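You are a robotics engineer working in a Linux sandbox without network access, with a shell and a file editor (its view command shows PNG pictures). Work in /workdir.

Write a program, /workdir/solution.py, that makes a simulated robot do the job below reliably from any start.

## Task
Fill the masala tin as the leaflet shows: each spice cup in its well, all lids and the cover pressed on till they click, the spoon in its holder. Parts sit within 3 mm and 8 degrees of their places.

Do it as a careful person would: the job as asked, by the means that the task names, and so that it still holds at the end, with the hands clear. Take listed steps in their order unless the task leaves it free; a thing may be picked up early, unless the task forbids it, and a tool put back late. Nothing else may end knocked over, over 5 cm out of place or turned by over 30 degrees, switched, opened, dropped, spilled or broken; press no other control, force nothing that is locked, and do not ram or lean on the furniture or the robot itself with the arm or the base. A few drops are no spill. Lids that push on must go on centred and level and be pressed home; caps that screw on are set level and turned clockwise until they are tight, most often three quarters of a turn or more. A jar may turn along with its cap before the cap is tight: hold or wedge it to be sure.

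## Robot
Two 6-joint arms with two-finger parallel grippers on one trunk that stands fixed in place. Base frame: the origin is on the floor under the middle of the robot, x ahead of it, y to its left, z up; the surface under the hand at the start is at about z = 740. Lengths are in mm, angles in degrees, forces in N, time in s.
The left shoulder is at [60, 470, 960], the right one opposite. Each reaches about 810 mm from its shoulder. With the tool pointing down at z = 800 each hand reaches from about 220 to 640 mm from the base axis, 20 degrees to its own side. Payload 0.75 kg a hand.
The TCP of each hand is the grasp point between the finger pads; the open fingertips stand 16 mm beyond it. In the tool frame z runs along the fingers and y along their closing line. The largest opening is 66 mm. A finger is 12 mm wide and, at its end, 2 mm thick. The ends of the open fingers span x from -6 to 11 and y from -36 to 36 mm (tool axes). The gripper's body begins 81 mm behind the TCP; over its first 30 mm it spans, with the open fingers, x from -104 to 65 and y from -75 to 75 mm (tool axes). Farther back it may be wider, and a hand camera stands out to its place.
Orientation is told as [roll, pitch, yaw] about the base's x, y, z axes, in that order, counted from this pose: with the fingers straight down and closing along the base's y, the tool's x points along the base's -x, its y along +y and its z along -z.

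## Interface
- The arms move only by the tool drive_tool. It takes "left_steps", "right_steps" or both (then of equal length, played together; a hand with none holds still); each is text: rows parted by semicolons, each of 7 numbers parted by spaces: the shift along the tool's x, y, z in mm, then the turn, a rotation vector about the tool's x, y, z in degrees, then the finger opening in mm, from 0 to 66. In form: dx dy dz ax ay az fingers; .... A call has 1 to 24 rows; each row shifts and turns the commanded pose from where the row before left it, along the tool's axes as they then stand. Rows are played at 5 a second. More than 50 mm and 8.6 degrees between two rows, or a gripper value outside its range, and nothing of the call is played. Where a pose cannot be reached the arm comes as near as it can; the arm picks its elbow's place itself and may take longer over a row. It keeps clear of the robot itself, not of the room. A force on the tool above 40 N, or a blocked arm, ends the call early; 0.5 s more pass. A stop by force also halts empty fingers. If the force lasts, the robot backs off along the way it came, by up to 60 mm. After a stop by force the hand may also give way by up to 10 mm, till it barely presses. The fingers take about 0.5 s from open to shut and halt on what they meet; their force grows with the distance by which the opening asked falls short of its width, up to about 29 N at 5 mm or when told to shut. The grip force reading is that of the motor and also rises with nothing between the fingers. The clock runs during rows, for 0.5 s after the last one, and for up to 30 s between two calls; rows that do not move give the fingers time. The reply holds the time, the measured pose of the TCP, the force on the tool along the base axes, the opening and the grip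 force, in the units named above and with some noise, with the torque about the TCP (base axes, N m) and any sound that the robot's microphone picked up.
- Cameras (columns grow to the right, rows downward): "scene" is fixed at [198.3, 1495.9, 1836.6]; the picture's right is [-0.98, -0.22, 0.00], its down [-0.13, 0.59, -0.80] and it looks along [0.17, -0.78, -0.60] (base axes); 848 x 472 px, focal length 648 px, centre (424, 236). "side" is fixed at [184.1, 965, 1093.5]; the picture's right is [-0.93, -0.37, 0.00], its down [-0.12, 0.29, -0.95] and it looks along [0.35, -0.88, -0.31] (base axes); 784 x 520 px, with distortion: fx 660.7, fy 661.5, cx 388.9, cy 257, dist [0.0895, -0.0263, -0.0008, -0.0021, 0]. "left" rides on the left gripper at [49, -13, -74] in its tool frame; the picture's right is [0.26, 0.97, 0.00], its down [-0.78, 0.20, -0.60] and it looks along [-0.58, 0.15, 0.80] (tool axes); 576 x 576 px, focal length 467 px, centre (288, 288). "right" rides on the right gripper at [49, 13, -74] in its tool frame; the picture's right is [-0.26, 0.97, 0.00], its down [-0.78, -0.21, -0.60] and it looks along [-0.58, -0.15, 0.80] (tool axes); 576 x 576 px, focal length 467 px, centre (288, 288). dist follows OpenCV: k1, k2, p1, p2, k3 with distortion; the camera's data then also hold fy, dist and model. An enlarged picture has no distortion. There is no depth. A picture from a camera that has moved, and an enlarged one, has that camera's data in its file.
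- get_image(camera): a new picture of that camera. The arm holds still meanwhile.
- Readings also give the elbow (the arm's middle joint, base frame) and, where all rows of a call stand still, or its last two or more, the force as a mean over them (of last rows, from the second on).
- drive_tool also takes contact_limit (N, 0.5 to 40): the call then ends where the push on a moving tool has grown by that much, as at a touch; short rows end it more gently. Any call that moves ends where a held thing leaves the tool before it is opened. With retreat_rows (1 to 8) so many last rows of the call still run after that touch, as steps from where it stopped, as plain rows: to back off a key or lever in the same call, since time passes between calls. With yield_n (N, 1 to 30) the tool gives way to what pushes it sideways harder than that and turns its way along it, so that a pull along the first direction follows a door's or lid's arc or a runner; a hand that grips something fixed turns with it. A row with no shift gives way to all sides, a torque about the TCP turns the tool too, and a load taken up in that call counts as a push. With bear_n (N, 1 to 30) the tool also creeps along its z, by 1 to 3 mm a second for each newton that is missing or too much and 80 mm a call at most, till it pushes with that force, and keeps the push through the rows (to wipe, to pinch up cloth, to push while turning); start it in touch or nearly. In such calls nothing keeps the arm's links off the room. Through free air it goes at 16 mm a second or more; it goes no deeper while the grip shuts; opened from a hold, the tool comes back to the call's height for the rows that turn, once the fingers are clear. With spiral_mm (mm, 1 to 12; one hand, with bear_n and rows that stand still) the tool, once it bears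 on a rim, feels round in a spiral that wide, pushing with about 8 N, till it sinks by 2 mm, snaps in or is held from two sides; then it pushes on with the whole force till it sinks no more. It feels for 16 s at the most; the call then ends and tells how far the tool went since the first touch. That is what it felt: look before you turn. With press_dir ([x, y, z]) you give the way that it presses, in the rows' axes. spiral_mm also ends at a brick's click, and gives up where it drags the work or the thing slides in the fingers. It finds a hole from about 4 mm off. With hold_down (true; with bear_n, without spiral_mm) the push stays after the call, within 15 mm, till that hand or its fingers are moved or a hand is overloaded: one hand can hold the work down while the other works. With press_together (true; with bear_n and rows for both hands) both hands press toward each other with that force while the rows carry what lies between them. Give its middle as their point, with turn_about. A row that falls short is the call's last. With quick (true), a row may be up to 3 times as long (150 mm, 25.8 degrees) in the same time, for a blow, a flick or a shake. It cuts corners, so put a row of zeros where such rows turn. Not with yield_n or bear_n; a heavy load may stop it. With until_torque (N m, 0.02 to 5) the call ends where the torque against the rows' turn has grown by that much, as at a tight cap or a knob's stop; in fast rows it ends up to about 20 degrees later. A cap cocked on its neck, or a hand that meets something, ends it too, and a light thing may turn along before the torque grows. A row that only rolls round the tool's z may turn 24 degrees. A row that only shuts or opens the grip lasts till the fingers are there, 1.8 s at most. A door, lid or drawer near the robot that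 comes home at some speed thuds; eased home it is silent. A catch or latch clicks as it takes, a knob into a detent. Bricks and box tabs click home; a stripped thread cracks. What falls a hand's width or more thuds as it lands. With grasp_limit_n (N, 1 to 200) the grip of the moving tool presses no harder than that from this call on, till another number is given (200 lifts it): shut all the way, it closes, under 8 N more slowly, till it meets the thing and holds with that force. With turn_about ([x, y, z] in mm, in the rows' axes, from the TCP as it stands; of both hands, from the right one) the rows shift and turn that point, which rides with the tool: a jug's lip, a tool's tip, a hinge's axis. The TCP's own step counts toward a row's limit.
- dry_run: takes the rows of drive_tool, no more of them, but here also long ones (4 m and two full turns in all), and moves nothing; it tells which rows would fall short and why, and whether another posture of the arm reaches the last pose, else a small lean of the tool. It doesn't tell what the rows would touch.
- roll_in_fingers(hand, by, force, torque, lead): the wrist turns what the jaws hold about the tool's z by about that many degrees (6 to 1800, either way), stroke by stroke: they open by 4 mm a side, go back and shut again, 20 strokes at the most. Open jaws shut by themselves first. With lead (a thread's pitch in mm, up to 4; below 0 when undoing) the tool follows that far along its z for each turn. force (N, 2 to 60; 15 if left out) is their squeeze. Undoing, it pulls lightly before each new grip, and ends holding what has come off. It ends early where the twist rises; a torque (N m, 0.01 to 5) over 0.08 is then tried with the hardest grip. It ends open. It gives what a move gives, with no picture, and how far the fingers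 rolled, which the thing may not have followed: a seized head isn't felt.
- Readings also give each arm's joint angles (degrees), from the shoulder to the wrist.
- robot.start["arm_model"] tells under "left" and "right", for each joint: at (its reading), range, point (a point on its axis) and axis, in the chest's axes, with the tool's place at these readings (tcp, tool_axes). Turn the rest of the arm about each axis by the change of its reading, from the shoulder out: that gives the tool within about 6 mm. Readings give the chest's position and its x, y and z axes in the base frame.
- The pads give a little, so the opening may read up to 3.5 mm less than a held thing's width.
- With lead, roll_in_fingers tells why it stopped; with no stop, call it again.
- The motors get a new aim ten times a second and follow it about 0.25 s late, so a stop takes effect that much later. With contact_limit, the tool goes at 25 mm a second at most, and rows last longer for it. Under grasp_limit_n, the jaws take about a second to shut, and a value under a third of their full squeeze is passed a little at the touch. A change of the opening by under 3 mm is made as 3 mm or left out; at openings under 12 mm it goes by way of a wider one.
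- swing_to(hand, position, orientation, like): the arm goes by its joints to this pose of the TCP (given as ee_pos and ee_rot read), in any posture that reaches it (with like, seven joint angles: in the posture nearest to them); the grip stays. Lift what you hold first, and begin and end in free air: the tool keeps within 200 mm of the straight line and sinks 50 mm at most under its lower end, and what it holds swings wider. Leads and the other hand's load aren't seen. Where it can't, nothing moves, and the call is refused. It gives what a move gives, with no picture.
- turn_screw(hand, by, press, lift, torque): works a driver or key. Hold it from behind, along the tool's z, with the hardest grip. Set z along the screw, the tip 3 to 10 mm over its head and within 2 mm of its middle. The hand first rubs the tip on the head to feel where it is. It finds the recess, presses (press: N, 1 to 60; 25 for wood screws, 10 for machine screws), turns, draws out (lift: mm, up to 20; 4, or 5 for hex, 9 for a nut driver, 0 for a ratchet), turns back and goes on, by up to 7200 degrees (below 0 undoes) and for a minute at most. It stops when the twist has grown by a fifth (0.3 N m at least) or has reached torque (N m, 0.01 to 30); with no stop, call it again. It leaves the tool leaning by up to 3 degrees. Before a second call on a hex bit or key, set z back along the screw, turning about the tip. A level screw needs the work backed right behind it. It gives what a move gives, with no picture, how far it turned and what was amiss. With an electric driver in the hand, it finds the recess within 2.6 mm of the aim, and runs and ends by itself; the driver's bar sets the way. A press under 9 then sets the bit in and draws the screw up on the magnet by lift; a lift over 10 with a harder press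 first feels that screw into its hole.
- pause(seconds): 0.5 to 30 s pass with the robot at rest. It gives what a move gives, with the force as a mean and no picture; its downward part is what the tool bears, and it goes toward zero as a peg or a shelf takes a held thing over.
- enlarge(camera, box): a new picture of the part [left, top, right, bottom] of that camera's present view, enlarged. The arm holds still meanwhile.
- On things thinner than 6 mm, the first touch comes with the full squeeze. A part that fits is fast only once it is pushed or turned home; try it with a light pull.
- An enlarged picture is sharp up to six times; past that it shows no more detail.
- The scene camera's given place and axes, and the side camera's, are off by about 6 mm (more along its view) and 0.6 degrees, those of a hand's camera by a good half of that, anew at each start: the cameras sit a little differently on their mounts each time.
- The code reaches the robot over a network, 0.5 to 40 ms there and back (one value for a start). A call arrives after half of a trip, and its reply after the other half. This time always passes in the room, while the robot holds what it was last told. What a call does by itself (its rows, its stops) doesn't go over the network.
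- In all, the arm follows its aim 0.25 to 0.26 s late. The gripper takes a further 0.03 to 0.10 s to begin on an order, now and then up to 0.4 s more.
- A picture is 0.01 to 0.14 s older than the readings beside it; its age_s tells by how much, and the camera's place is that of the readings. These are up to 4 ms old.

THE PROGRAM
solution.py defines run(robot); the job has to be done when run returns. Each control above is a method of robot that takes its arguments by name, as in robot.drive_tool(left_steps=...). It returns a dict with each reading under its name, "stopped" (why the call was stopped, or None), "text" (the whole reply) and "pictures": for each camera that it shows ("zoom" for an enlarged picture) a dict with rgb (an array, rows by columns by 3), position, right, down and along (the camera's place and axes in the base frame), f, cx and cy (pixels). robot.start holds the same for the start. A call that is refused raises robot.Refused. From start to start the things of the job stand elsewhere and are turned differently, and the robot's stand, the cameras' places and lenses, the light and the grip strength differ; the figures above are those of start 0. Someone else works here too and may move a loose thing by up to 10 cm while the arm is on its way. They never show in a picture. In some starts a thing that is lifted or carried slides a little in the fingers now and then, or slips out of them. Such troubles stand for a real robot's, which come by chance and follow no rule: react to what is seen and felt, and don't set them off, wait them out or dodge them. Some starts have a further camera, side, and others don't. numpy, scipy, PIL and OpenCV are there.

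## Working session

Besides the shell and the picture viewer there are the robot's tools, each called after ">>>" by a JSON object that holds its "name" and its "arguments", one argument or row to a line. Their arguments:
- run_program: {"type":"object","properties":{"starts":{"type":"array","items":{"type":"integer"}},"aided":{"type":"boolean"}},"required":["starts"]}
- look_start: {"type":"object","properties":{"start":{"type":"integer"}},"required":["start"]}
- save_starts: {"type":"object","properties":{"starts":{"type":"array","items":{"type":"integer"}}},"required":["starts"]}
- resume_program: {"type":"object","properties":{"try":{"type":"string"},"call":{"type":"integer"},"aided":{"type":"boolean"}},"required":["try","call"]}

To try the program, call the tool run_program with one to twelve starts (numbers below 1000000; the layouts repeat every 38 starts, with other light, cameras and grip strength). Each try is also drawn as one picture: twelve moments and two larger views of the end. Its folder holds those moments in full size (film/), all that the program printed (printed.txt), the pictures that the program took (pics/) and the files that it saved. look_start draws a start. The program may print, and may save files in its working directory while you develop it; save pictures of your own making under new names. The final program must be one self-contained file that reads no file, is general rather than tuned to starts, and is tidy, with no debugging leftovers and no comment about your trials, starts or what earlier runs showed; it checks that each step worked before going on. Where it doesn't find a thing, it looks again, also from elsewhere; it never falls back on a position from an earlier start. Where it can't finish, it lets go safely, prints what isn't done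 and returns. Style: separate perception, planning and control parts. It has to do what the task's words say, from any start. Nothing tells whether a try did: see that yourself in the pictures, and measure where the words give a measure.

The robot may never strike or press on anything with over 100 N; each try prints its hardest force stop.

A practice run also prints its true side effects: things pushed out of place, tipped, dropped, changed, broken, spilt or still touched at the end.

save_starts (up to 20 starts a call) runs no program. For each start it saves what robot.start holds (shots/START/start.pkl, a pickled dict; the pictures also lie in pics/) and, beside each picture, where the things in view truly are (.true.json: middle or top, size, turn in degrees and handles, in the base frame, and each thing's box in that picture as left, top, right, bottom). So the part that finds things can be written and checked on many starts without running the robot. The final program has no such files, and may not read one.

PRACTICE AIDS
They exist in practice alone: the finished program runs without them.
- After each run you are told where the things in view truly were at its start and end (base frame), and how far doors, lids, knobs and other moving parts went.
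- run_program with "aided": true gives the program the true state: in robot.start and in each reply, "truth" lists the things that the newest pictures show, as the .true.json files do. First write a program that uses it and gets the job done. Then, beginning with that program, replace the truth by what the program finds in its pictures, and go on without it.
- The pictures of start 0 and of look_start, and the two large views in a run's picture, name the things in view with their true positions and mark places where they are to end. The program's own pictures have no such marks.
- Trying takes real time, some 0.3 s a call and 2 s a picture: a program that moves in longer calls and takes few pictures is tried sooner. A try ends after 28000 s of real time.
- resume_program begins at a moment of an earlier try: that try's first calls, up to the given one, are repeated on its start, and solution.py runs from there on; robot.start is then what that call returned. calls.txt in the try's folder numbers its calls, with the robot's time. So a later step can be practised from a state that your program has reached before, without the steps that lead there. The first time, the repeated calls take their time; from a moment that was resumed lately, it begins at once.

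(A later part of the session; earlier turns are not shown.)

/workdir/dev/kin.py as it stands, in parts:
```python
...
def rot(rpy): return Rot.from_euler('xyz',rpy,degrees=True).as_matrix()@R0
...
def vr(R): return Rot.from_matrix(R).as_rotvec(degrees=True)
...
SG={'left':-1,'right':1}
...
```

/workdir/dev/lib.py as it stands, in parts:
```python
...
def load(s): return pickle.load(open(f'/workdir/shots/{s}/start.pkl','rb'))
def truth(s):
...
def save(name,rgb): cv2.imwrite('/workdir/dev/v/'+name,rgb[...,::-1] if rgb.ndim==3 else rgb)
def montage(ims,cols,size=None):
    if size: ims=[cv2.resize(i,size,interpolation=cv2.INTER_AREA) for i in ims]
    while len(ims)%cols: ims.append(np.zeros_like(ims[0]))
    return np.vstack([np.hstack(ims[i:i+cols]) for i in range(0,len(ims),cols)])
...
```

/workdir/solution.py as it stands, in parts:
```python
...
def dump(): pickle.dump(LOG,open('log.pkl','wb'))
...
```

View /workdir/dev/v/z.png

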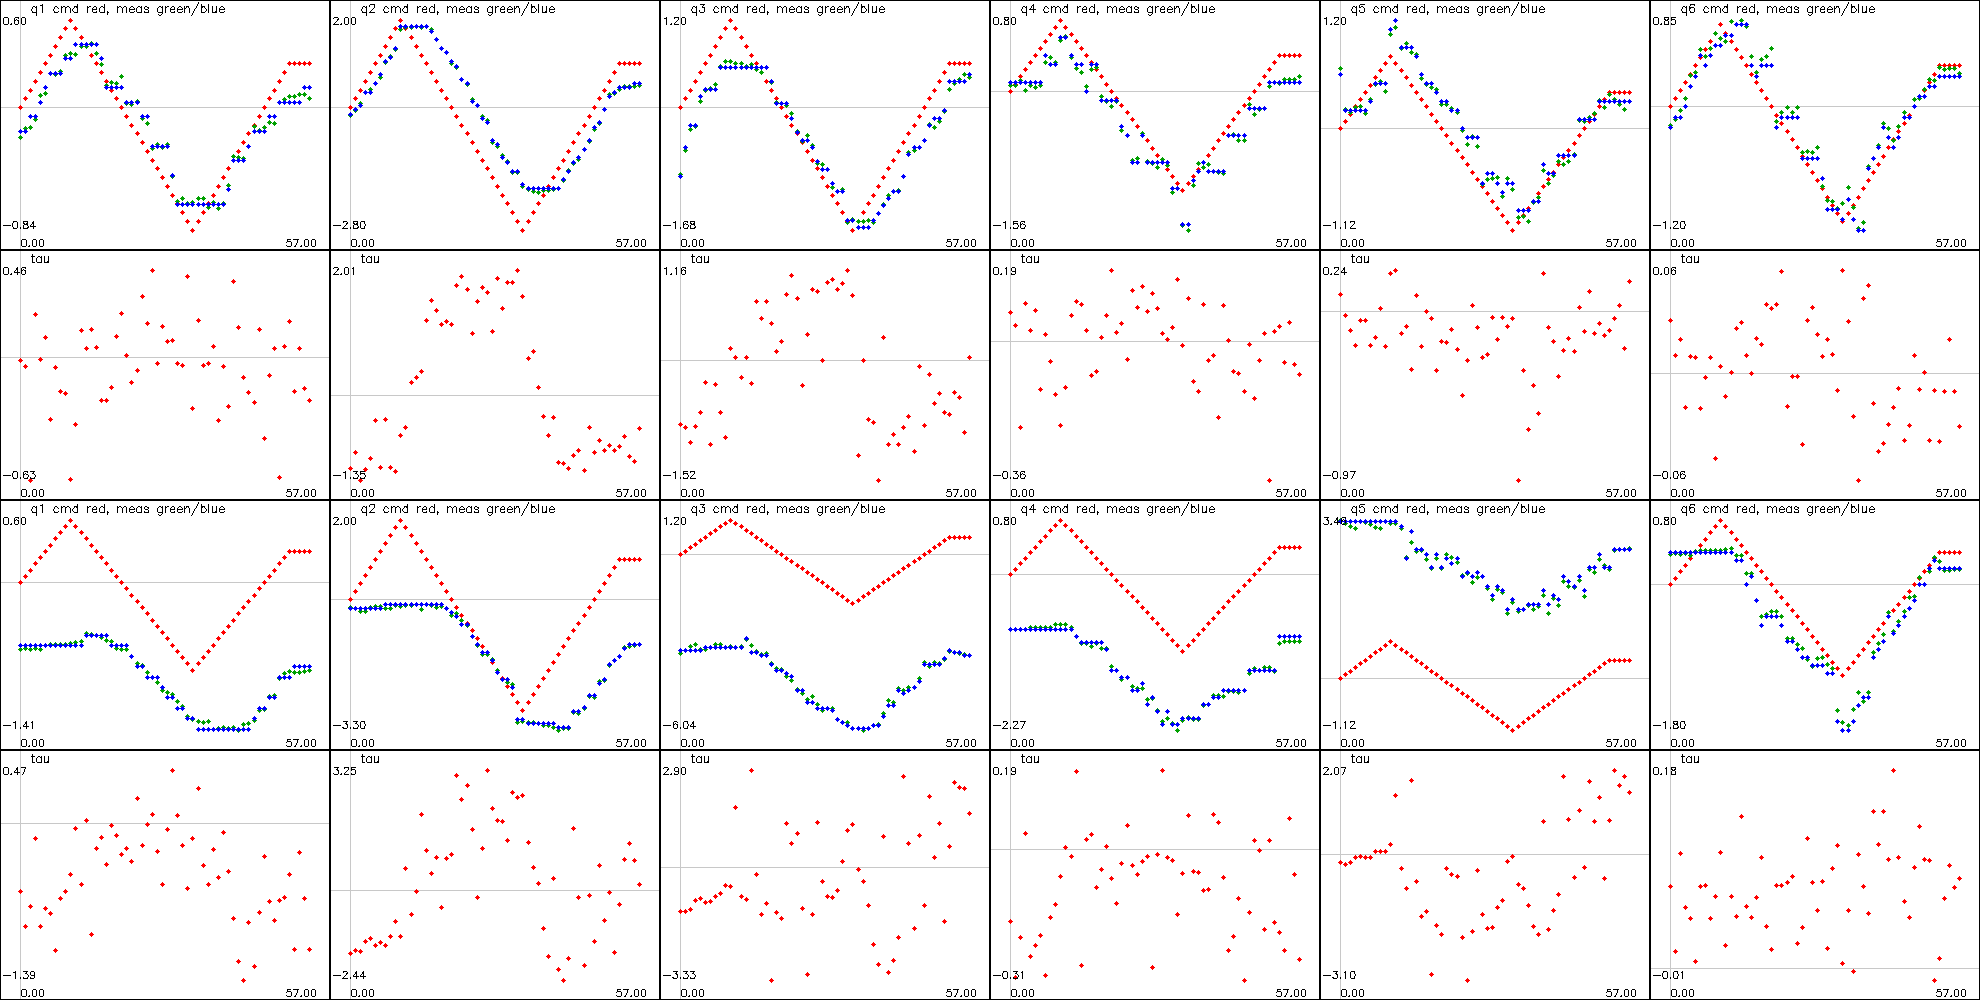

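```bash
cd /workdir/dev && python3 -c "
from lib import *
L=pickle.load(open('../runs/007_start76/log.pkl','rb'))
print([(i,l['tag'],l['pic']['rgb'].shape) for i,l in enumerate(L)])
save('z.png',montage([L[i]['pic']['rgb'] for i in (0,1,2,4,6,7,9,11,14)],3,(520,520)))
print([t for t in L[3]['truth'] if 'spoon' in t['name'] or 'tin' in t['name']]); print(L[1]['truth'])
"
```

```text
[(0, '', (576, 576, 3)), (1, '', (576, 576, 3)), (2, '', (576, 576, 3)), (3, '', (576, 576, 3)), (4, 'zoom', (576, 576, 3)), (5, '', (576, 576, 3)), (6, 'zoom', (576, 576, 3)), (7, 'zoom', (576, 576, 3)), (8, '', (576, 576, 3)), (9, 'zoom', (576, 576, 3)), (10, '', (576, 576, 3)), (11, 'zoom', (576, 576, 3)), (12, '', (576, 576, 3)), (13, '', (576, 576, 3)), (14, 'zoom', (576, 576, 3))]
[{'name': 'round spice tin', 'centre': [523.0, 49.0, 772.0], 'size': [222.0, 196.0, 64.0], 'yaw': 3.0, 'tilt': 0, 'foot_top_z': [740.0, 804.0]}, {'name': 'brass spice spoon', 'centre': [581.0, 230.0, 787.0], 'size': [21.0, 7.0, 77.0], 'yaw': -90.0, 'tilt': 0, 'foot_top_z': [748.0, 825.0]}]
[{'name': 'round spice tin', 'centre': [523.0, 49.0, 772.0], 'size': [222.0, 196.0, 64.0], 'yaw': 3.0, 'tilt': 0, 'foot_top_z': [740.0, 804.0]}, {'name': 'cardamom cup', 'centre': [413.0, 315.0, 766.0], 'size': [54.0, 54.0, 36.0], 'yaw': -90.0, 'tilt': 0, 'foot_top_z': [748.0, 784.0]}, {'name': 'turmeric cup', 'centre': [292.0, 197.0, 766.0], 'size': [54.0, 54.0, 36.0], 'yaw': -93.0, 'tilt': 0, 'foot_top_z': [748.0, 784.0]}, {'name': 'chilli cup', 'centre': [501.0, 431.0, 766.0], 'size': [54.0, 54.0, 36.0], 'yaw': 91.0, 'tilt': 0, 'foot_top_z': [748.0, 784.0]}, {'name': 'rock salt cup', 'centre': [324.0, 497.0, 758.0], 'size': [54.0, 54.0, 36.0], 'yaw': -2.0, 'tilt': 0, 'foot_top_z': [740.0, 776.0]}, {'name': 'mustard seed cup',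 'centre': [413.0, 230.0, 766.0], 'size': [54.0, 54.0, 36.0], 'yaw': -90.0, 'tilt': 0, 'foot_top_z': [748.0, 784.0]}, {'name': 'rose petal cup', 'centre': [329.0, 315.0, 766.0], 'size': [54.0, 54.0, 36.0], 'yaw': -90.0, 'tilt': 0, 'foot_top_z': [748.0, 784.0]}, {'name': 'cumin cup', 'centre': [413.0, 400.0, 766.0], 'size': [54.0, 54.0, 36.0], 'yaw': -90.0, 'tilt': 0, 'foot_top_z': [748.0, 784.0]}, {'name': 'brass spice spoon', 'centre': [581.0, 230.0, 787.0], 'size': [21.0, 7.0, 77.0], 'yaw': -90.0, 'tilt': 0, 'foot_top_z': [748.0, 825.0]}, {'name': 'clear cup lid', 'centre': [507.0, 333.0, 759.0], 'size': [56.0, 56.0, 22.0], 'yaw': -145.0, 'tilt': 0, 'foot_top_z': [748.0, 770.0]}, {'name': 'clear cup lid', 'centre': [500.0, 250.0, 759.0], 'size': [56.0, 56.0, 22.0], 'yaw': -98.0, 'tilt': 0, 'foot_top_z': [748.0, 770.0]}, {'name': 'clear cup lid', 'centre': [600.0, 400.0, 759.0], 'size': [56.0, 56.0, 22.0], 'yaw': -30.0, 'tilt': 0, 'foot_top_z': [748.0, 770.0]}, {'name': 'clear cup lid', 'centre': [735.0, 305.0, 751.0], 'size': [56.0, 56.0, 22.0], 'yaw': -92.0, 'tilt': 0, 'foot_top_z': [740.0, 762.0]}, {'name': 'clear cup lid', 'centre': [344.0, -137.0, 757.0], 'size': [56.0, 56.0, 22.0], 'yaw': -158.0, 'tilt': 17, 'foot_top_z': [735.0, 778.0]}, {'name': 'clear cup lid', 'centre': [297.0, -273.0, 759.0], 'size': [56.0, 56.0, 22.0], 'yaw': 11.0, 'tilt': 0, 'foot_top_z': [748.0, 770.0]}, {'name': 'clear cup lid', 'centre': [285.0, -385.0, 758.0], 'size': [56.0, 56.0, 22.0], 'yaw': -120.0, 'tilt': 21, 'foot_top_z': [734.0, 782.0]}]
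```

View /workdir/dev/v/z.png

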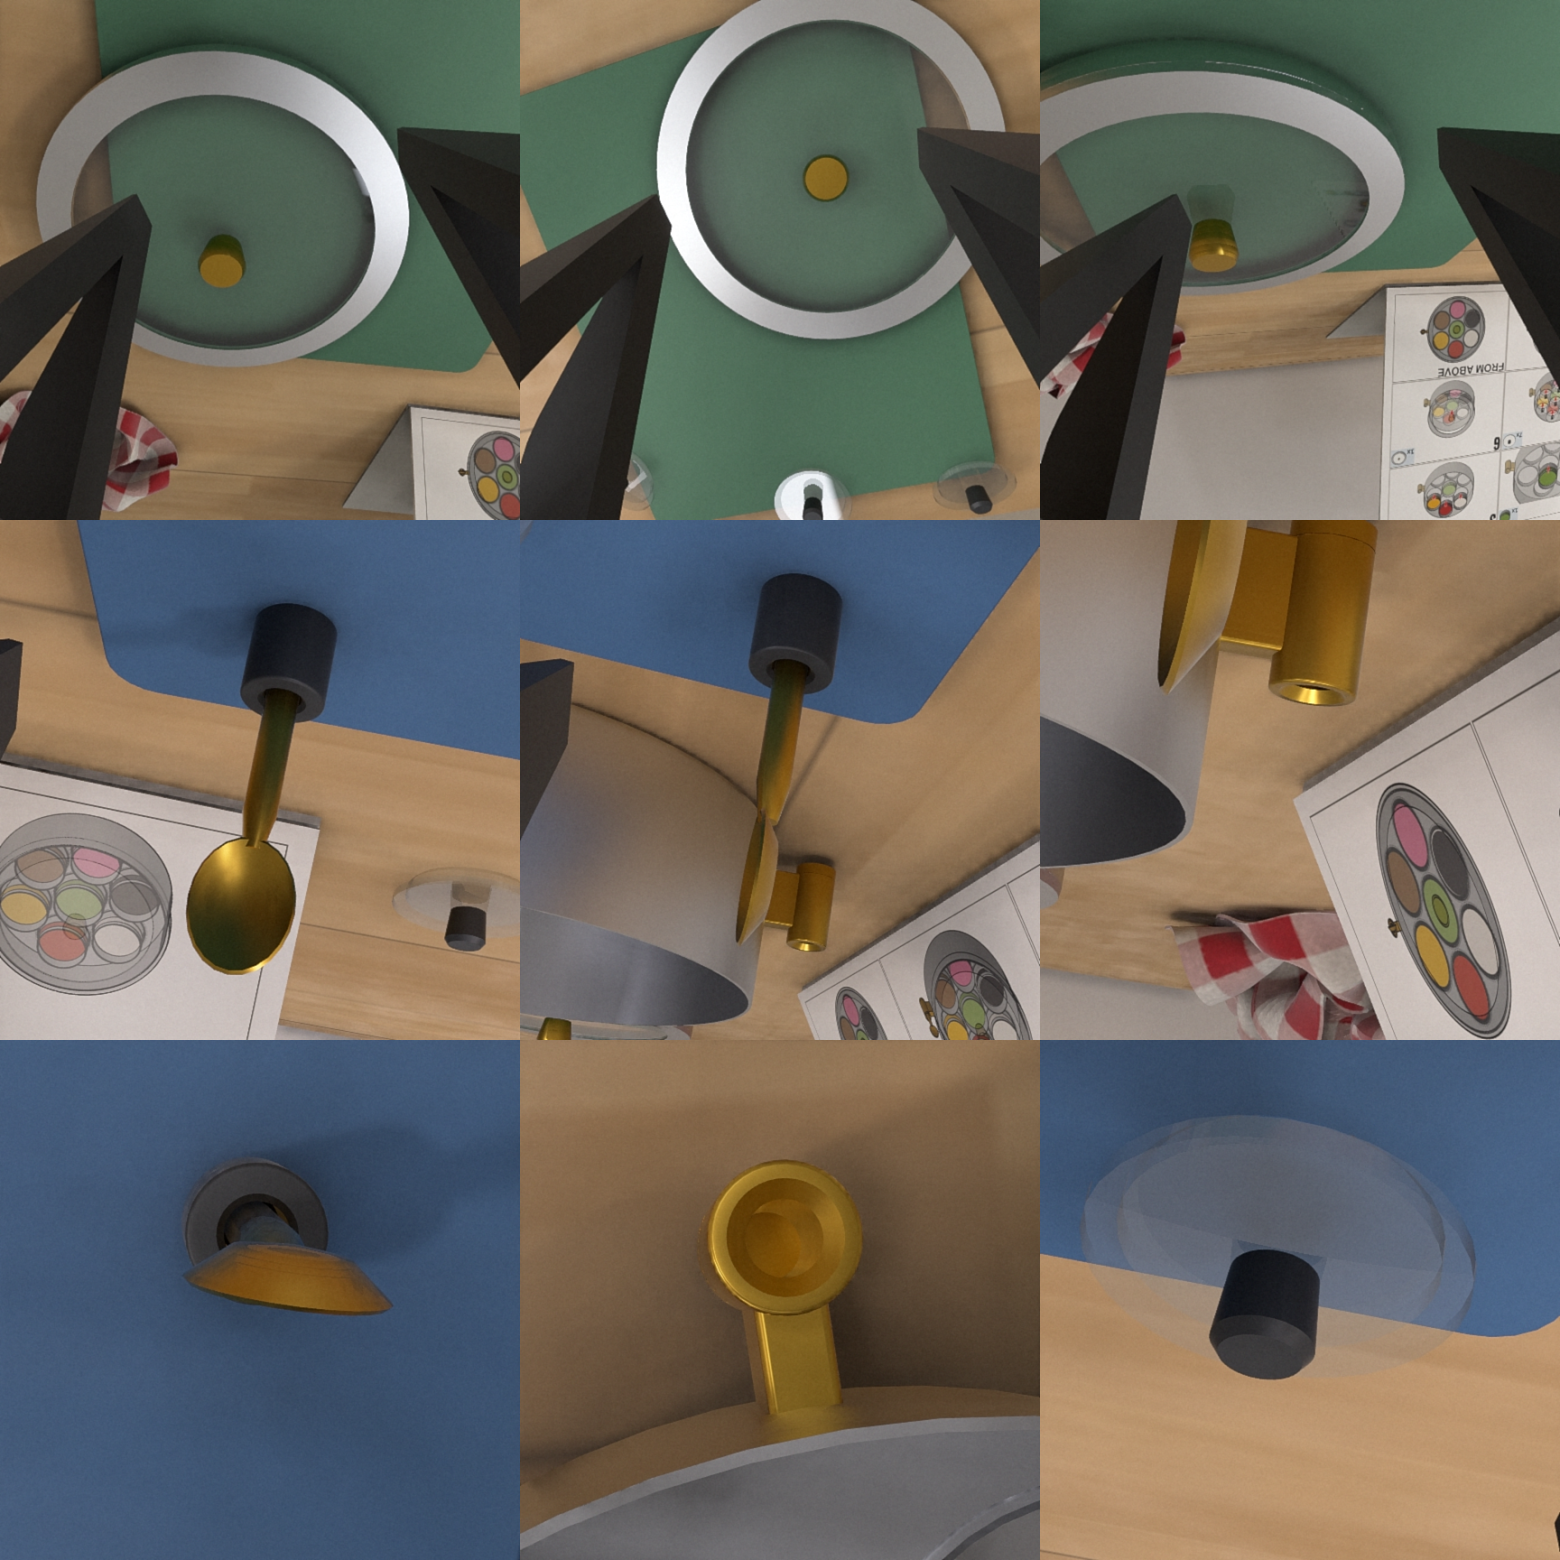

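```bash
cd /workdir/dev && cat > t.py <<'EOF'
from lib import *; from kin import *
for s in (0,38,76):
    L=pickle.load(open('../runs/006_start%d/log.pkl'%s,'rb')); A=[];b=[];RR=[]
    for l in L:
        c=l['pic']; R=rot(l['read']['left_ee_rot']); A.append(np.c_[R,np.eye(3)]); b.append(c['position']-l['read']['left_ee_pos']); RR.append(vr(R.T@np.stack([c['right'],c['down'],c['along']],1)))
    A=np.vstack(A); b=np.hstack(b); x=np.linalg.lstsq(A,b,rcond=None)[0]; e=(A@x-b).reshape(-1,3)
    print(s,x,e.std(0),np.abs(e).max(0),np.mean(RR,0),np.std(RR,0))
M=[]
for s in range(40):
    st=load(s); o=[]
    for k in SG:
        c=st['pictures'][k]; tR=rot(st[k+'_ee_rot']); o+= [*(tR.T@(c['position']-st[k+'_ee_pos'])),*vr(tR.T@np.stack([c['right'],c['down'],c['along']],1)),c['f'],c['cx'],*st[k+'_ee_pos']]
    M.append(o+st['chest position'])
M=np.array(M); print(M.mean(0)); print(M.std(0)); print(M.min(0)); print(M.max(0))
print(load(0)['arm_model']['left']); print([truth(s)[0]['foot_top_z'] for s in range(40)])
EOF
python3 t.py
```

```text
0 [ 48.59 -12.91 -74.11  -0.88   1.29   0.89] [0.16 0.16 0.15] [0.36 0.37 0.33] [-31.16 -23.99  72.42] [0.04 0.04 0.04]
38 [ 48.61 -12.82 -74.    -0.71  -1.35   0.89] [0.17 0.12 0.17] [0.33 0.31 0.31] [-31.18 -23.99  72.4 ] [0.08 0.07 0.04]
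76 [ 48.55 -12.91 -74.16   0.92  -0.63   0.46] [0.13 0.11 0.14] [0.29 0.26 0.31] [-31.17 -23.96  72.44] [0.1  0.09 0.04]
[  48.52  -12.8   -74.78  -31.15  -23.98   72.44  466.6   288.    372.32  304.68 1039.07   48.64   12.9   -74.    -25.68  -33.36  100.8   466.6   288.    333.32  -53.03 1001.27    0.02    0.04
  960.01]
[ 1.01  0.88  0.18  0.05  0.07  0.06  0.    0.   32.33 65.98 34.    0.55  0.37  0.23  0.05  0.09  0.06  0.    0.   31.5  36.4  40.96  0.09  0.11  0.1 ]
[  47.05  -14.44  -75.21  -31.25  -24.12   72.31  466.6   288.    291.9   164.3   960.1    47.83   12.19  -74.28  -25.81  -33.53  100.66  466.6   288.    274.3  -147.9   955.9    -0.2    -0.2
  959.7 ]
[  50.05  -11.26  -74.48  -31.04  -23.89   72.58  466.6   288.    440.8   429.6  1090.8    50.56   13.53  -72.88  -25.56  -33.22  100.9   466.6   288.    405.4    18.4  1085.4     0.2     0.2
  960.2 ]
{'at': [19.6, 1.7, 0.0, 84.61, 0.07, 94.58, 19.5], 'range': [[-175.0, 175.0], [-104.0, 70.0], [0.0, 0.0], [2.0, 178.0], [-175.0, 175.0], [-105.0, 126.0], [-175.0, 175.0]], 'point': [[60.0, 470.0, -48.0], [60.0, 470.0, 0.0], [60.0, 470.0, 0.0], [124.4, 447.0, 298.1], [312.5, 380.1, 311.0], [406.5, 346.6, 317.4], [404.9, 347.0, 212.7]], 'axis': [[0.0, 0.0, -1.0], [0.3355, 0.942, 0.0], [0.0, 0.0, 0.0], [0.3355, 0.942, 0.0], [-0.9401, 0.3348, -0.0644], [0.3356, 0.942, -0.0013], [0.015, -0.004, 0.9999]], 'slides': [False, False, False, False, False, False, False], 'tcp': [403.5, 347.4, 117.7], 'tool_axes': [[-0.9999, 0.0011, 0.0142], [0.0012, 1.0, 0.004], [-0.0142, 0.004, -0.9999]]}
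[[740.0, 804.0], [740.0, 804.0], [740.0, 804.0], [740.0, 804.0], [740.0, 804.0], [740.0, 804.0], [740.0, 804.0], [740.0, 804.0], [740.0, 804.0], [740.0, 804.0], [740.0, 804.0], [740.0, 804.0], [740.0, 804.0], [740.0, 804.0], [740.0, 804.0], [740.0, 804.0], [740.0, 804.0], [740.0, 804.0], [740.0, 804.0], [740.0, 804.0], [740.0, 804.0], [740.0, 804.0], [740.0, 804.0], [740.0, 804.0], [740.0, 804.0], [740.0, 804.0], [740.0, 804.0], [740.0, 804.0], [740.0, 804.0], [740.0, 804.0], [740.0, 804.0], [740.0, 804.0], [740.0, 804.0], [740.0, 804.0], [740.0, 804.0], [740.0, 804.0], [740.0, 804.0], [740.0, 804.0], [740.0, 804.0], [740.0, 804.0]]
```

```bash
mkdir -p /workdir/src && cd /workdir/src && cat > 10_geometry.py <<'EOF'
"""Fills the masala tin: spice cups, their lids, the cover and the spoon.

Parts: geometry, perception, planning, control and the job itself.
Lengths are in mm, angles in degrees; poses are 4 x 4 matrices in the base frame.
"""
import itertools

import cv2
import numpy as np
from scipy.optimize import least_squares
from scipy.spatial.transform import Rotation

# =============================================================================
# Geometry
# =============================================================================

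TABLE = 740.0
UP = np.array([0.0, 0.0, 1.0])
FINGERS_DOWN = np.diag([-1.0, 1.0, -1.0])
norm = np.linalg.norm


def unit(v):
    return v / np.maximum(norm(v, axis=-1, keepdims=True), 1e-9)


def wrap(angle, period=360.0):
    return (angle + period / 2) % period - period / 2


def turn(vector):
    """Rotation matrix of a rotation vector."""
    return cv2.Rodrigues(np.radians(np.asarray(vector, float)))[0]


def turn_vector(matrix):
    return Rotation.from_matrix(matrix).as_rotvec(degrees=True)


def about_y(angle):
    return turn([0, angle, 0])


def about_z(angle):
    return turn([0, 0, angle])


def heading(v):
    return np.degrees(np.arctan2(v[1], v[0]))


def towards(angle):
    a = np.radians(angle)
    return np.stack([np.cos(a), np.sin(a), np.zeros_like(a)], -1)


def angle_between(a, b):
    return np.degrees(np.arccos(np.clip(unit(a) @ unit(b), -1, 1)))


def swing(a, b):
    """The shortest rotation that takes direction a to direction b."""
    return turn(unit(np.cross(a, b)) * angle_between(a, b))


def frame(position=(0, 0, 0), axes=None):
    pose = np.eye(4)
    pose[:3, 3] = position
    if axes is not None:
        pose[:3, :3] = axes
    return pose


def inverse(pose):
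    return frame(-pose[:3, :3].T @ pose[:3, 3], pose[:3, :3].T)


def at(pose, points=(0, 0, 0)):
    """Points given in a pose's own axes, told in the axes that the pose is given in."""
    return np.asarray(points, float) @ pose[:3, :3].T + pose[:3, 3]


def shifted(pose, shift):
    return frame(shift) @ pose


def nudged(pose, step):
    """The pose after a shift and a turn, both in its own axes."""
    return pose @ frame(step[:3], turn(step[3:]))


def blend(a, b, t):
    return frame(at(a) + t * (at(b) - at(a)), a[:3, :3] @ turn(t * turn_vector(a[:3, :3].T @ b[:3, :3])))


def gap(a, b):
    """Distance and angle between two poses."""
    cosine = (np.sum(a[:3, :3] * b[:3, :3]) - 1) / 2
    return norm(at(a) - at(b)), np.degrees(np.arccos(np.clip(cosine, -1, 1)))


def apart(a, b):
    """Level distance between two poses."""
    return norm(a[:2, 3] - b[:2, 3])


def tilt(pose):
    return angle_between(pose[:3, 2], UP)


class ArmModel:
    """Kinematics of one arm, with a correction from the motors' readings to the true pose.

    The correction holds a shift and a turn of the shoulder, an offset for each
    joint, and a shift and a turn of the camera on its mount.
    """

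    ELBOW = np.array([59.55, 0.0, 300.0])
    FOREARM = 300.0
    HAND = 199.8
    LOWEST = np.array([-175.0, -104.0, 2.0, -175.0, -105.0, -175.0])
    HIGHEST = np.array([175.0, 70.0, 178.0, 175.0, 126.0, 175.0])

    def __init__(self, side, camera_axes=None, correction=None):
        self.side = side
        self.sign = -1 if side == 'left' else 1
        self.camera_axes = camera_axes
        self.correct(np.zeros(18) if correction is None else correction)

    def correct(self, correction):
        self.correction = correction
        self.shoulder = nudged(frame([60.0, -470.0 * self.sign, 960.0]), correction[:6])
        self.offsets = correction[6:12]
        lens = np.array([48.6, 12.9 * self.sign, -74.1]) + correction[12:15]
        self.mount = frame(lens, self.camera_axes) @ frame(axes=turn(correction[15:]))

    def tool(self, joints):
        q = joints + self.offsets
        upper = about_z(self.sign * q[0]) @ about_y(q[1])
        fore = upper @ about_y(q[2])
        hand = fore @ about_z(self.sign * q[3]) @ about_y(q[4]) @ about_z(self.sign * q[5])
        return self.shoulder @ frame(upper @ self.ELBOW + fore[:, 2] * self.FOREARM + hand[:, 2] * self.HAND, hand)

    def joints(self, tool):
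        """Joint readings, elbow up, for one tool pose or a stack of them; NaN beyond reach."""
        local = inverse(self.shoulder) @ tool
        x, y, z = np.moveaxis(local[..., :3, 3] - self.HAND * local[..., :3, 2], -1, 0)
        out, a, b = np.hypot(x, y), norm(self.ELBOW), self.FOREARM
        span, crank = np.hypot(out, z), np.arctan2(self.ELBOW[0], self.ELBOW[2])
        waist = np.arctan2(y, x)
        with np.errstate(invalid='ignore'):
            upper = np.arctan2(out, z) - np.arccos((a * a + span ** 2 - b * b) / (2 * a * span)) - crank
            elbow = np.arccos((span ** 2 - a * a - b * b) / (2 * a * b)) + crank
        rows = np.moveaxis(local[..., :3, :3], (-2, -1), (0, 1))
        ahead = np.cos(waist) * rows[0] + np.sin(waist) * rows[1]
        across = np.cos(waist) * rows[1] - np.sin(waist) * rows[0]
        under = np.cos(upper + elbow) * ahead - np.sin(upper + elbow) * rows[2]
        along = np.sin(upper + elbow) * ahead + np.cos(upper + elbow) * rows[2]
        angles = [self.sign * waist, upper, elbow, self.sign * np.arctan2(across[2], under[2]),
                  np.arccos(np.clip(along[2], -1, 1)), self.sign * np.arctan2(along[1], -along[0])]
        return np.degrees(np.stack(angles, -1)) - self.offsets

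    def bearing(self, point):
        return heading(point - at(self.shoulder))

    def distance(self, point):
        return norm((point - at(self.shoulder))[..., :2], axis=-1)


EOF
cat > 40_control.py <<'EOF'
# =============================================================================
# Control
# =============================================================================


class Arm:
    """Drives one arm in joint space, making up for the play that friction gives each joint."""

    STIFFNESS = np.array([1.13, 2.26, 2.26, 1.13, 1.13, 0.4])  # N m a degree

    def __init__(self, robot, side):
        self.robot, self.side = robot, side
        self.nominal = ArmModel(side)
        self.read(robot.start)
        tool, camera = self.nominal.tool(self.joints), camera_pose(robot.start['pictures'][side])
        self.nominal = ArmModel(side, tool[:3, :3].T @ camera[:3, :3])
        self.model = ArmModel(side, self.nominal.camera_axes)
        self.picture_shift = at(tool @ self.nominal.mount) - at(camera)
        self.aim = self.joints.copy()
        self.bias = np.zeros(6)
        self.opening = 66.0
        self.sounds = []

    def read(self, reply):
        self.reply = reply
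        axes = Rotation.from_euler('xyz', reply[self.side + '_ee_rot'], degrees=True).as_matrix() @ FINGERS_DOWN
        self.joints = self.nominal.joints(frame(reply[self.side + '_ee_pos'], axes))
        self.width = reply[self.side + '_gripper_width']
        self.force = np.array(reply[self.side + '_wrist_force'])

    @property
    def tool(self):
        return self.model.tool(self.joints)

    def play(self, aims, opening=None, **options):
        """Sends joint aims as rows. Tells whether they were played to the end."""
        if opening is not None:
            self.opening = float(np.clip(opening, 0, 66))
        poses = [self.nominal.tool(self.aim)]
        for aim in aims:
            last, pose = poses[-1], self.nominal.tool(aim)
            distance, angle = gap(last, pose)
            count = int(max(distance / 49, angle / 8.5)) + 1
            poses += [blend(last, pose, (i + 1) / count) for i in range(count)]
        steps = [inverse(a) @ b for a, b in zip(poses, poses[1:])]
        rows = [' '.join('%.4f' % v for v in (*at(s), *turn_vector(s[:3, :3]), self.opening)) for s in steps]
        for first in range(0, len(rows), 24):
            reply = self.robot.drive_tool(**{self.side + '_steps': ';'.join(rows[first:first + 24])}, **options)
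            self.read(reply)
            trace(self, aims[-1])  # DEV
            if reply['stopped']:
                self.aim, self.bias = self.joints.copy(), np.zeros(6)
                return False
        self.aim = aims[-1]
        return True

    def lead(self, joints, way):
        """How far the aim has to be ahead of joints that move the given way (-1 to 1)."""
        out = self.nominal.distance(at(self.nominal.tool(joints), [0, 0, -150]))
        rising = np.array([0.15, 0.33, 0.5, 0.18, 0.08, 0.15])
        falling = -np.array([0.15, max(0.6, 0.7 + (out - 305) / 240), 0.2, 0.15, 0.3, 0.2])
        return (rising + falling) / 2 + way * (rising - falling) / 2 + self.bias

    def follow(self, path, opening=None, free=True, **options):
        """Moves through joint positions. After a move in free air the leads are trimmed."""
        start, aims = self.joints, []
        last, way = start, np.zeros(6)
        for joints in path:
            way = np.clip(0.5 * way + (joints - last) / 0.15, -1, 1)
            aims.append(joints + self.lead(joints, way))
            last = joints
        done = self.play(aims, opening, **options)
        if done and free:
            self.bias += 0.4 * (path[-1] - self.joints)
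        return done

    def line(self, goal, step=15.0, **options):
        """Moves the tool straight to a pose, slowing down at the end."""
        start = self.tool
        distance, angle = gap(start, goal)
        count = int(max(distance / step, angle / 6)) + 1
        parts = [*(np.arange(1, count) / count), 1 - 0.25 / count, 1]
        return self.follow(self.model.joints(np.array([blend(start, goal, t) for t in parts])), **options)

    def jacobian(self, point):
        """Shift of a point of the tool and turn of the tool, for a degree of each joint."""
        tool, columns = self.tool, []
        for step in np.eye(6) * 0.1:
            moved = self.model.tool(self.joints + step)
            columns.append(np.r_[at(moved, point) - at(tool, point), turn_vector(moved[:3, :3] @ tool[:3, :3].T)] * 10)
        return np.array(columns).T

    def settle(self, goal, point=(0, 0, 16), within=(0.8, 0.8, 1.5), tries=8):
        """Brings a point of the tool to its place at the goal, moving as few joints as will do."""
        scale = np.r_[within, 1.2, 1.2, 2.5]
        for _ in range(tries):
            tool = self.tool
            error = np.r_[at(goal, point) - at(tool, point), turn_vector(goal[:3, :3] @ tool[:3, :3].T)] / scale
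            if max(norm(error[:2]), abs(error[2]), norm(error[3:])) < 1:
                return True
            step = sparse_step(self.jacobian(point) / scale[:, None], error)
            before = self.joints
            aim = before + step + self.lead(before, np.sign(step))
            if not self.play([(self.aim + 2 * aim) / 3, aim]):
                return False
            self.bias += 0.6 * (before + step - self.joints)
        return False

    def leaning(self, force, point=(0, 0, 16)):
        """The aim at which a point of the tool, held where it is, pushes with a force."""
        torque = np.degrees(self.jacobian(point)[:3].T @ force) / 1000
        return self.joints + torque / self.STIFFNESS + self.lead(self.joints, np.clip(torque, -1, 1))


def sparse_step(jacobian, error, scatter=0.08):
    """The joint step that mends an error best, given that each joint that moves ends a little off."""
    best, least = None, np.inf
    for chosen in itertools.product((0, 1), repeat=6):
        used = jacobian * chosen
        step = np.linalg.solve(used.T @ used + 0.05 * np.eye(6), used.T @ error)
        cost = np.sum((used @ step - error) ** 2) + np.sum((used * scatter) ** 2) + 0.02 * sum(chosen)
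        if any(chosen) and cost < least:
            best, least = step, cost
    return best


EOF
cat > ../dev/devtools.py <<'EOF'
import pickle as _pk, time as _time
_T = open('trace.txt', 'w'); _SKIP = ('left_', 'right_', 'chest', 'clock')
np.set_printoptions(suppress=True, linewidth=250, precision=2)
def note(*a):
    print(*a, file=_T, flush=True)
def trace(arm, aim):
    r = arm.reply; extra = [l for l in r['text'].split('\n') if not l.startswith(_SKIP)]
    note('    %.1f' % r['clock'], arm.side[0], 'tip', at(arm.tool, [0, 0, 16]).round(1), 'lead', (aim - arm.joints).round(2), 'F', arm.force.round(0), 'w', arm.width, r[arm.side + '_gripper_force'], r['stopped'] or '', extra or '')
EOF
cd ../dev && cat > calib3.py <<'EOF'
from lib import *
exec(open('../src/10_geometry.py').read())
out=pickle.load(open('calib1.pkl','rb')); nom=ArmModel('left'); A=turn([-31.16,-23.98,72.43])
sig=np.array([5]*3+[2]*3+[3]*6+[3]*3+[.4]*3)
for s,res in out.items():
    qs=[nom.joints(frame(r[0],r[1])) for r in res]; print(np.abs(nom.tool(qs[3])-frame(res[3][0],res[3][1])).max())
    def f(x):
        m=ArmModel('left',A,x); o=[]
        for r,q in zip(res,qs):
            c=m.tool(q)@m.mount; tip=np.array([0,-15,110.]); o+=list((at(c,tip)-r[4]-r[5]@tip)/.5)+list(turn_vector(c[:3,:3]@r[5].T)/.2)
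        return np.r_[o,x/sig]
    r=least_squares(f,np.zeros(18)); print(s,list(r.x.round(2).tolist()),np.sqrt((r.fun[:-18].reshape(-1,6)**2).mean(0))*[.5,.5,.5,.2,.2,.2])
EOF
python3 calib3.py
```

```text
5.684341886080802e-14
0 [-4.81, 1.78, 0.5, -0.08, -0.12, 0.16, -0.36, 0.48, -0.49, 1.77, -0.83, -1.44, -0.59, 1.17, 3.59, 0.15, 0.1, 0.09] [0.24 0.33 0.26 0.13 0.13 0.06]
2.2737367544323206e-13
38 [-4.93, 1.35, 0.53, -0.05, -0.1, 0.2, -0.45, 0.38, -0.45, 1.82, -0.79, -1.72, 2.79, -1.34, -3.13, 0.11, 0.29, 0.26] [0.34 0.36 0.24 0.17 0.12 0.09]
1.1368683772161603e-13
76 [-4.54, 1.7, 1.2, -0.06, -0.05, 0.17, -0.38, 0.35, -0.35, 1.78, -0.89, -1.71, 3.34, -2.12, -5.63, -0.13, -0.21, -0.09] [0.32 0.36 0.23 0.15 0.14 0.06]
```

```bash
cd /workdir && cat > dev/exp_common.py <<'EOF'
def camera_pose(c):
    u,_,v=np.linalg.svd(np.stack([c['right'],c['down'],c['along']],1)); return frame(c['position'],u@v)
LOG=[]
def snap(a,tag,name=None):
    r=a.robot.get_image(camera=a.side); c=r['pictures'][a.side]
    q=a.nominal.joints(shifted(camera_pose(c),a.picture_shift)@inverse(a.nominal.mount))
    LOG.append(dict(tag=tag,side=a.side,pic=c,q=q,tool=a.model.tool(q),cam=a.model.tool(q)@a.model.mount,truth=r.get('truth'),w=a.width))
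    ts=[t for t in r['truth'] if name and name in t['name']]
    if ts:
        t=min(ts,key=lambda t:norm(np.array(t['centre'])-at(a.tool)))
        note(len(LOG)-1,tag,t['name'],t['centre'],'yaw',t['yaw'],'tilt',t['tilt'],'in hand',at(inverse(a.tool),t['centre']).round(1),'tin',[(tinpose([u])[:2,3].round(1),u['yaw']) for u in r['truth'] if 'round' in u['name']])
    else: note(len(LOG)-1,tag)
    return r['truth']
def find(T,n): return [t for t in T if n in t['name']]
def tinpose(T):
    t=find(T,'round')[0]; return frame(np.array(t['centre'])-about_z(t['yaw'])@[13,0,32],about_z(t['yaw']))
def goj(a,T,**kw):
    q=a.model.joints(T); q0=a.joints; n=1
    assert np.isfinite(q).all(),at(T)
    while max(max(d/45,g/8) for d,g in [gap(a.model.tool(q0+(q-q0)*i/n),a.model.tool(q0+(q-q0)*(i+1)/n)) for i in range(n)])>1: n+=1
    a.follow([q0+(q-q0)*t for t in [*(np.arange(1,n)/n),1-.25/n,1]],**kw)
def hand(p,yaw,lean=0,point=(2.5,0,16)):
    return frame(p,about_z(yaw)@about_y(-lean)@FINGERS_DOWN)@frame(-np.array(point))
def raised(T,h): return shifted(T,UP*h)
EOF
cat src/10_geometry.py src/40_control.py dev/devtools.py dev/exp_common.py > solution.py && cat >> solution.py <<'EOF'
def run(robot):
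  try:
    L=Arm(robot,'left'); R=Arm(robot,'right'); T0=robot.start['truth']
    L.model.correct(np.array([-4.54, 1.7, 1.2, -0.06, -0.05, 0.17, -0.38, 0.35, -0.35, 1.78, -0.89, -1.71, 3.34, -2.12, -5.63, -0.13, -0.21, -0.09]))
    goj(R,hand([300,-450,980],0))
    tin=tinpose(T0); goal=np.array([385,30,740.]); d=unit(goal-at(tin))
    a=hand(at(tin)+d*55+UP*40,heading(-d)); goj(L,raised(a,70),opening=10); L.line(a); snap(L,'drag0','round')
    L.line(hand(goal+d*81+UP*40,heading(-d)),step=8); snap(L,'drag1','round'); L.line(shifted(L.tool,-d*8+UP*70))
    goj(L,hand(goal+UP*170,-50,-25),opening=66); tin=tinpose(snap(L,'tin','round'))
    for n,ang in (('cardamom',None),('rock',150),('chilli',90),('turmeric',30),('cumin',330),('rose',270),('mustard',210)):
        c=np.array(find(T0,n)[0]['centre']); g=hand(c+UP*8,L.model.bearing(c)+45)
        goj(L,raised(g,90),opening=66); L.line(raised(g,25)); L.settle(raised(g,20)); snap(L,'hover',n)
        L.line(g,step=6); L.settle(g,within=(1.5,1.5,1.5)); snap(L,'around',n); L.play([L.aim],0,grasp_limit_n=12); snap(L,'shut',n)
        L.line(raised(g,95)); snap(L,'lifted',n)
        w=at(tin,towards(ang)*61 if ang else [0,0,0]); yaw=heading(w-at(tin)) if ang else 0; b=L.model.bearing(w); yaw=b+wrap(yaw-b,180)
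        p=hand(w+UP*28.5,yaw,0)
        if L.model.distance(w)>570: p=frame(w+UP*28.5,turn(np.cross(towards(b),UP)*0))@frame(-w-UP*28.5)@p
        if not np.isfinite(L.model.joints(raised(p,80))).all():
            note('unreachable'); L.line(raised(g,1)); L.play([L.aim],66); L.line(raised(g,95)); continue
        goj(L,raised(p,85)); snap(L,'over',n); L.line(raised(p,45)); L.settle(raised(p,42)); snap(L,'over2',n)
        L.line(raised(p,20),step=6); L.settle(raised(p,18)); snap(L,'mouth',n)
        for h in (12,6,1,-3): L.line(raised(p,h),step=4,free=False)
        snap(L,'seated',n); L.play([L.aim],58); snap(L,'open',n); L.line(raised(p,15),step=5); L.line(raised(p,85)); tin=tinpose(snap(L,'after',n))
    for t,ang in zip([t for t in find(T0,'lid') if t['centre'][1]>0][:3],(None,150,90)):
        n='lid'; c=np.array(t['centre']); g=hand(c+UP*1,L.model.bearing(c))
        goj(L,raised(g,100),opening=40); L.line(raised(g,25)); L.settle(raised(g,20)); snap(L,'hover',n)
        L.line(g,step=6); L.settle(g,within=(1,1,1)); snap(L,'around',n); L.play([L.aim],0,grasp_limit_n=200); snap(L,'shut',n)
        L.line(raised(g,100)); snap(L,'lifted',n)
        w=at(tin,towards(ang)*61 if ang else [0,0,0]); p=hand(w+UP*44,L.model.bearing(w))
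        goj(L,raised(p,70)); snap(L,'over',n); L.line(raised(p,18)); L.settle(raised(p,14)); snap(L,'mouth',n)
        for h in (9,5,1): L.line(raised(p,h),step=4,free=False)
        snap(L,'touch',n)
        for f in (3,6,9,12,16,20,24):
            note('press',f); a=L.leaning(-UP*f); L.play([(a+L.aim)/2,a])
        snap(L,'pressed',n); a=L.leaning(-UP*1); L.play([(a+L.aim)/2,a]); L.play([L.aim],30); L.line(raised(p,70)); tin=tinpose(snap(L,'after',n))
  finally: _pk.dump(LOG,open('log.pkl','wb'))
EOF
```

```text
(no output)
```

>>> {"name": "run_program", "arguments": {
  "starts": [76],
  "aided": true
}}

```text
start 76: the program crashed; ended at 14 s after 7 calls; force stops 0; side effects: none; picture: runs/009_start76/film.png
truly, at the start (base frame, mm): round spice tin middle [523.0, 49.0, 772.0], turned 3.0 degrees; cardamom cup middle [413.0, 315.0, 766.0], turned -90.0 degrees; turmeric cup middle [292.0, 197.0, 766.0], turned -93.0 degrees; chilli cup middle [501.0, 431.0, 766.0], turned 91.0 degrees; rock salt cup middle [324.0, 497.0, 758.0], turned -2.0 degrees; mustard seed cup middle [413.0, 230.0, 766.0], turned -90.0 degrees; rose petal cup middle [329.0, 315.0, 766.0], turned -90.0 degrees; cumin cup middle [413.0, 400.0, 766.0], turned -90.0 degrees; brass spice spoon middle [581.0, 230.0, 787.0], turned -90.0 degrees; clear cup lid middle [507.0, 333.0, 759.0], turned -145.0 degrees; clear cup lid middle [500.0, 250.0, 759.0], turned -98.0 degrees; clear cup lid middle [600.0, 400.0, 759.0], turned -30.0 degrees; clear cup lid middle [735.0, 305.0, 751.0], turned -92.0 degrees; clear cup lid middle [344.0, -137.0, 757.0], turned -158.0 degrees; clear cup lid middle [297.0, -273.0, 759.0], turned 11.0 degrees; clear cup lid middle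 [285.0, -385.0, 758.0], turned -120.0 degrees
truly, at the end (base frame, mm): round spice tin middle [407.0, 39.0, 772.0], turned 6.0 degrees; cardamom cup middle [413.0, 315.0, 766.0], turned -90.0 degrees; turmeric cup middle [292.0, 197.0, 766.0], turned -93.0 degrees; chilli cup middle [501.0, 431.0, 766.0], turned 91.0 degrees; rock salt cup middle [324.0, 497.0, 758.0], turned -2.0 degrees; mustard seed cup middle [413.0, 230.0, 766.0], turned -90.0 degrees; rose petal cup middle [329.0, 315.0, 766.0], turned -90.0 degrees; cumin cup middle [413.0, 400.0, 766.0], turned -90.0 degrees; brass spice spoon middle [581.0, 230.0, 787.0], turned -90.0 degrees; clear cup lid middle [507.0, 333.0, 759.0], turned -145.0 degrees; clear cup lid middle [500.0, 250.0, 759.0], turned -98.0 degrees; clear cup lid middle [600.0, 400.0, 759.0], turned -30.0 degrees; clear cup lid middle [735.0, 305.0, 751.0], turned -92.0 degrees; clear cup lid middle [344.0, -137.0, 757.0], turned -158.0 degrees; clear cup lid middle [297.0, -273.0, 759.0], turned 11.0 degrees; clear cup lid middle [285.0, -385.0, 758.0], turned -120.0 degrees
Traceback (most recent call last):
  File "solution.py", line 336, in run
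    goj(L,hand(goal+UP*170,-50,-25),opening=66); tin=tinpose(snap(L,'tin','round'))
    ~~~^^^^^^^^^^^^^^^^^^^^^^^^^^^^^^^^^^^^^^^^
  File "solution.py", line 322, in goj
    assert np.isfinite(q).all(),at(T)
           ~~~~~~~~~~~~~~~~~~^^
AssertionError: [390.8   23.08 923.44]
```

```bash
cd /workdir && python3 - <<'EOF'
s=open('solution.py').read()
s=s.replace("hand(goal+UP*170,-50,-25)","hand(goal+UP*170,100,-25)").replace("goal=np.array([385,30,740.])","goal=np.array([350,45,740.])")
open('solution.py','w').write(s)
EOF
cat runs/009_start76/trace.txt
```

```text
    3.2 r tip [ 301.3 -448.8  978.4] lead [ 0.51 -0.24 -0.12 -1.1   0.23  0.81] F [6. 0. 3.] w 66.1 0.0  ["right joints allow a turn about the tool's z of: [170.0, -170.0]"]
    5.9 l tip [458.7  41.2 847.9] lead [ 0.06 -0.45  0.93  0.36 -0.78  0.22] F [-4.  3.  1.] w 9.7 0.1  ["left joints allow a turn about the tool's z of: [230.0, -110.0]"]
    7.7 l tip [458.6  41.2 778. ] lead [-0.13 -0.34  1.29  0.71 -0.67  0.06] F [ 0. -2.  3.] w 9.7 0.0  ["left joints allow a turn about the tool's z of: [230.0, -110.0]"]
0 drag0 round spice tin [523.0, 49.0, 772.0] yaw 3.0 tilt 0 in hand [-64.8  -1.4  22.3] tin [(array([510. ,  48.3]), 3.0)]
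    12.4 l tip [315.3  23.1 782.3] lead [ 0.91 -1.54  0.62  0.88 -0.24 -0.03] F [  8. -10.  -2.] w 9.7 0.1  ["left joints allow a turn about the tool's z of: [240.0, -100.0]"]
1 drag1 round spice tin [408.0, 39.0, 772.0] yaw 6.0 tilt 0 in hand [-94.    1.   27.2] tin [(array([395.1,  37.6]), 6.0)]
    14.2 l tip [319.8  23.5 850.8] lead [-0.24 -2.07  0.29  0.64 -0.41 -0.23] F [ 0. -1. -5.] w 9.7 0.0  ["left joints allow a turn about the tool's z of: [240.0, -100.0]"]
```

>>> {"name": "run_program", "arguments": {
  "starts": [76],
  "aided": true
}}

```text
start 76: the program ran to its end; ended at 341 s after 334 calls; force stops 7, the hardest at 58 N; side effects: none; picture: runs/010_start76/film.png
truly, at the start (base frame, mm): round spice tin middle [523.0, 49.0, 772.0], turned 3.0 degrees; cardamom cup middle [413.0, 315.0, 766.0], turned -90.0 degrees; turmeric cup middle [292.0, 197.0, 766.0], turned -93.0 degrees; chilli cup middle [501.0, 431.0, 766.0], turned 91.0 degrees; rock salt cup middle [324.0, 497.0, 758.0], turned -2.0 degrees; mustard seed cup middle [413.0, 230.0, 766.0], turned -90.0 degrees; rose petal cup middle [329.0, 315.0, 766.0], turned -90.0 degrees; cumin cup middle [413.0, 400.0, 766.0], turned -90.0 degrees; brass spice spoon middle [581.0, 230.0, 787.0], turned -90.0 degrees; clear cup lid middle [507.0, 333.0, 759.0], turned -145.0 degrees; clear cup lid middle [500.0, 250.0, 759.0], turned -98.0 degrees; clear cup lid middle [600.0, 400.0, 759.0], turned -30.0 degrees; clear cup lid middle [735.0, 305.0, 751.0], turned -92.0 degrees; clear cup lid middle [344.0, -137.0, 757.0], turned -158.0 degrees; clear cup lid middle [297.0, -273.0, 759.0], turned 11.0 degrees; clear cup lid middle [285.0, -385.0, 758.0], turned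 -120.0 degrees
truly, at the end (base frame, mm): round spice tin middle [373.0, 48.0, 772.0], turned 4.0 degrees; cardamom cup middle [360.0, 47.0, 762.0], turned -111.0 degrees; turmeric cup middle [411.0, 81.0, 762.0], turned -55.0 degrees; chilli cup middle [354.0, 108.0, 762.0], turned -37.0 degrees; rock salt cup middle [303.0, 74.0, 762.0], turned -77.0 degrees; mustard seed cup middle [309.0, 14.0, 762.0], turned 111.0 degrees; rose petal cup middle [403.0, 294.0, 766.0], turned -89.0 degrees; cumin cup middle [415.0, 22.0, 762.0], turned -151.0 degrees; brass spice spoon middle [581.0, 230.0, 787.0], turned -90.0 degrees; clear cup lid middle [360.0, 47.0, 785.0], turned 178.0 degrees; clear cup lid middle [303.0, 74.0, 785.0], turned -130.0 degrees; clear cup lid middle [354.0, 108.0, 785.0], turned -74.0 degrees; clear cup lid middle [735.0, 305.0, 751.0], turned -92.0 degrees; clear cup lid middle [344.0, -137.0, 757.0], turned -158.0 degrees; clear cup lid middle [297.0, -273.0, 759.0], turned 11.0 degrees; clear cup lid middle [285.0, -385.0, 758.0], turned -120.0 degrees
```

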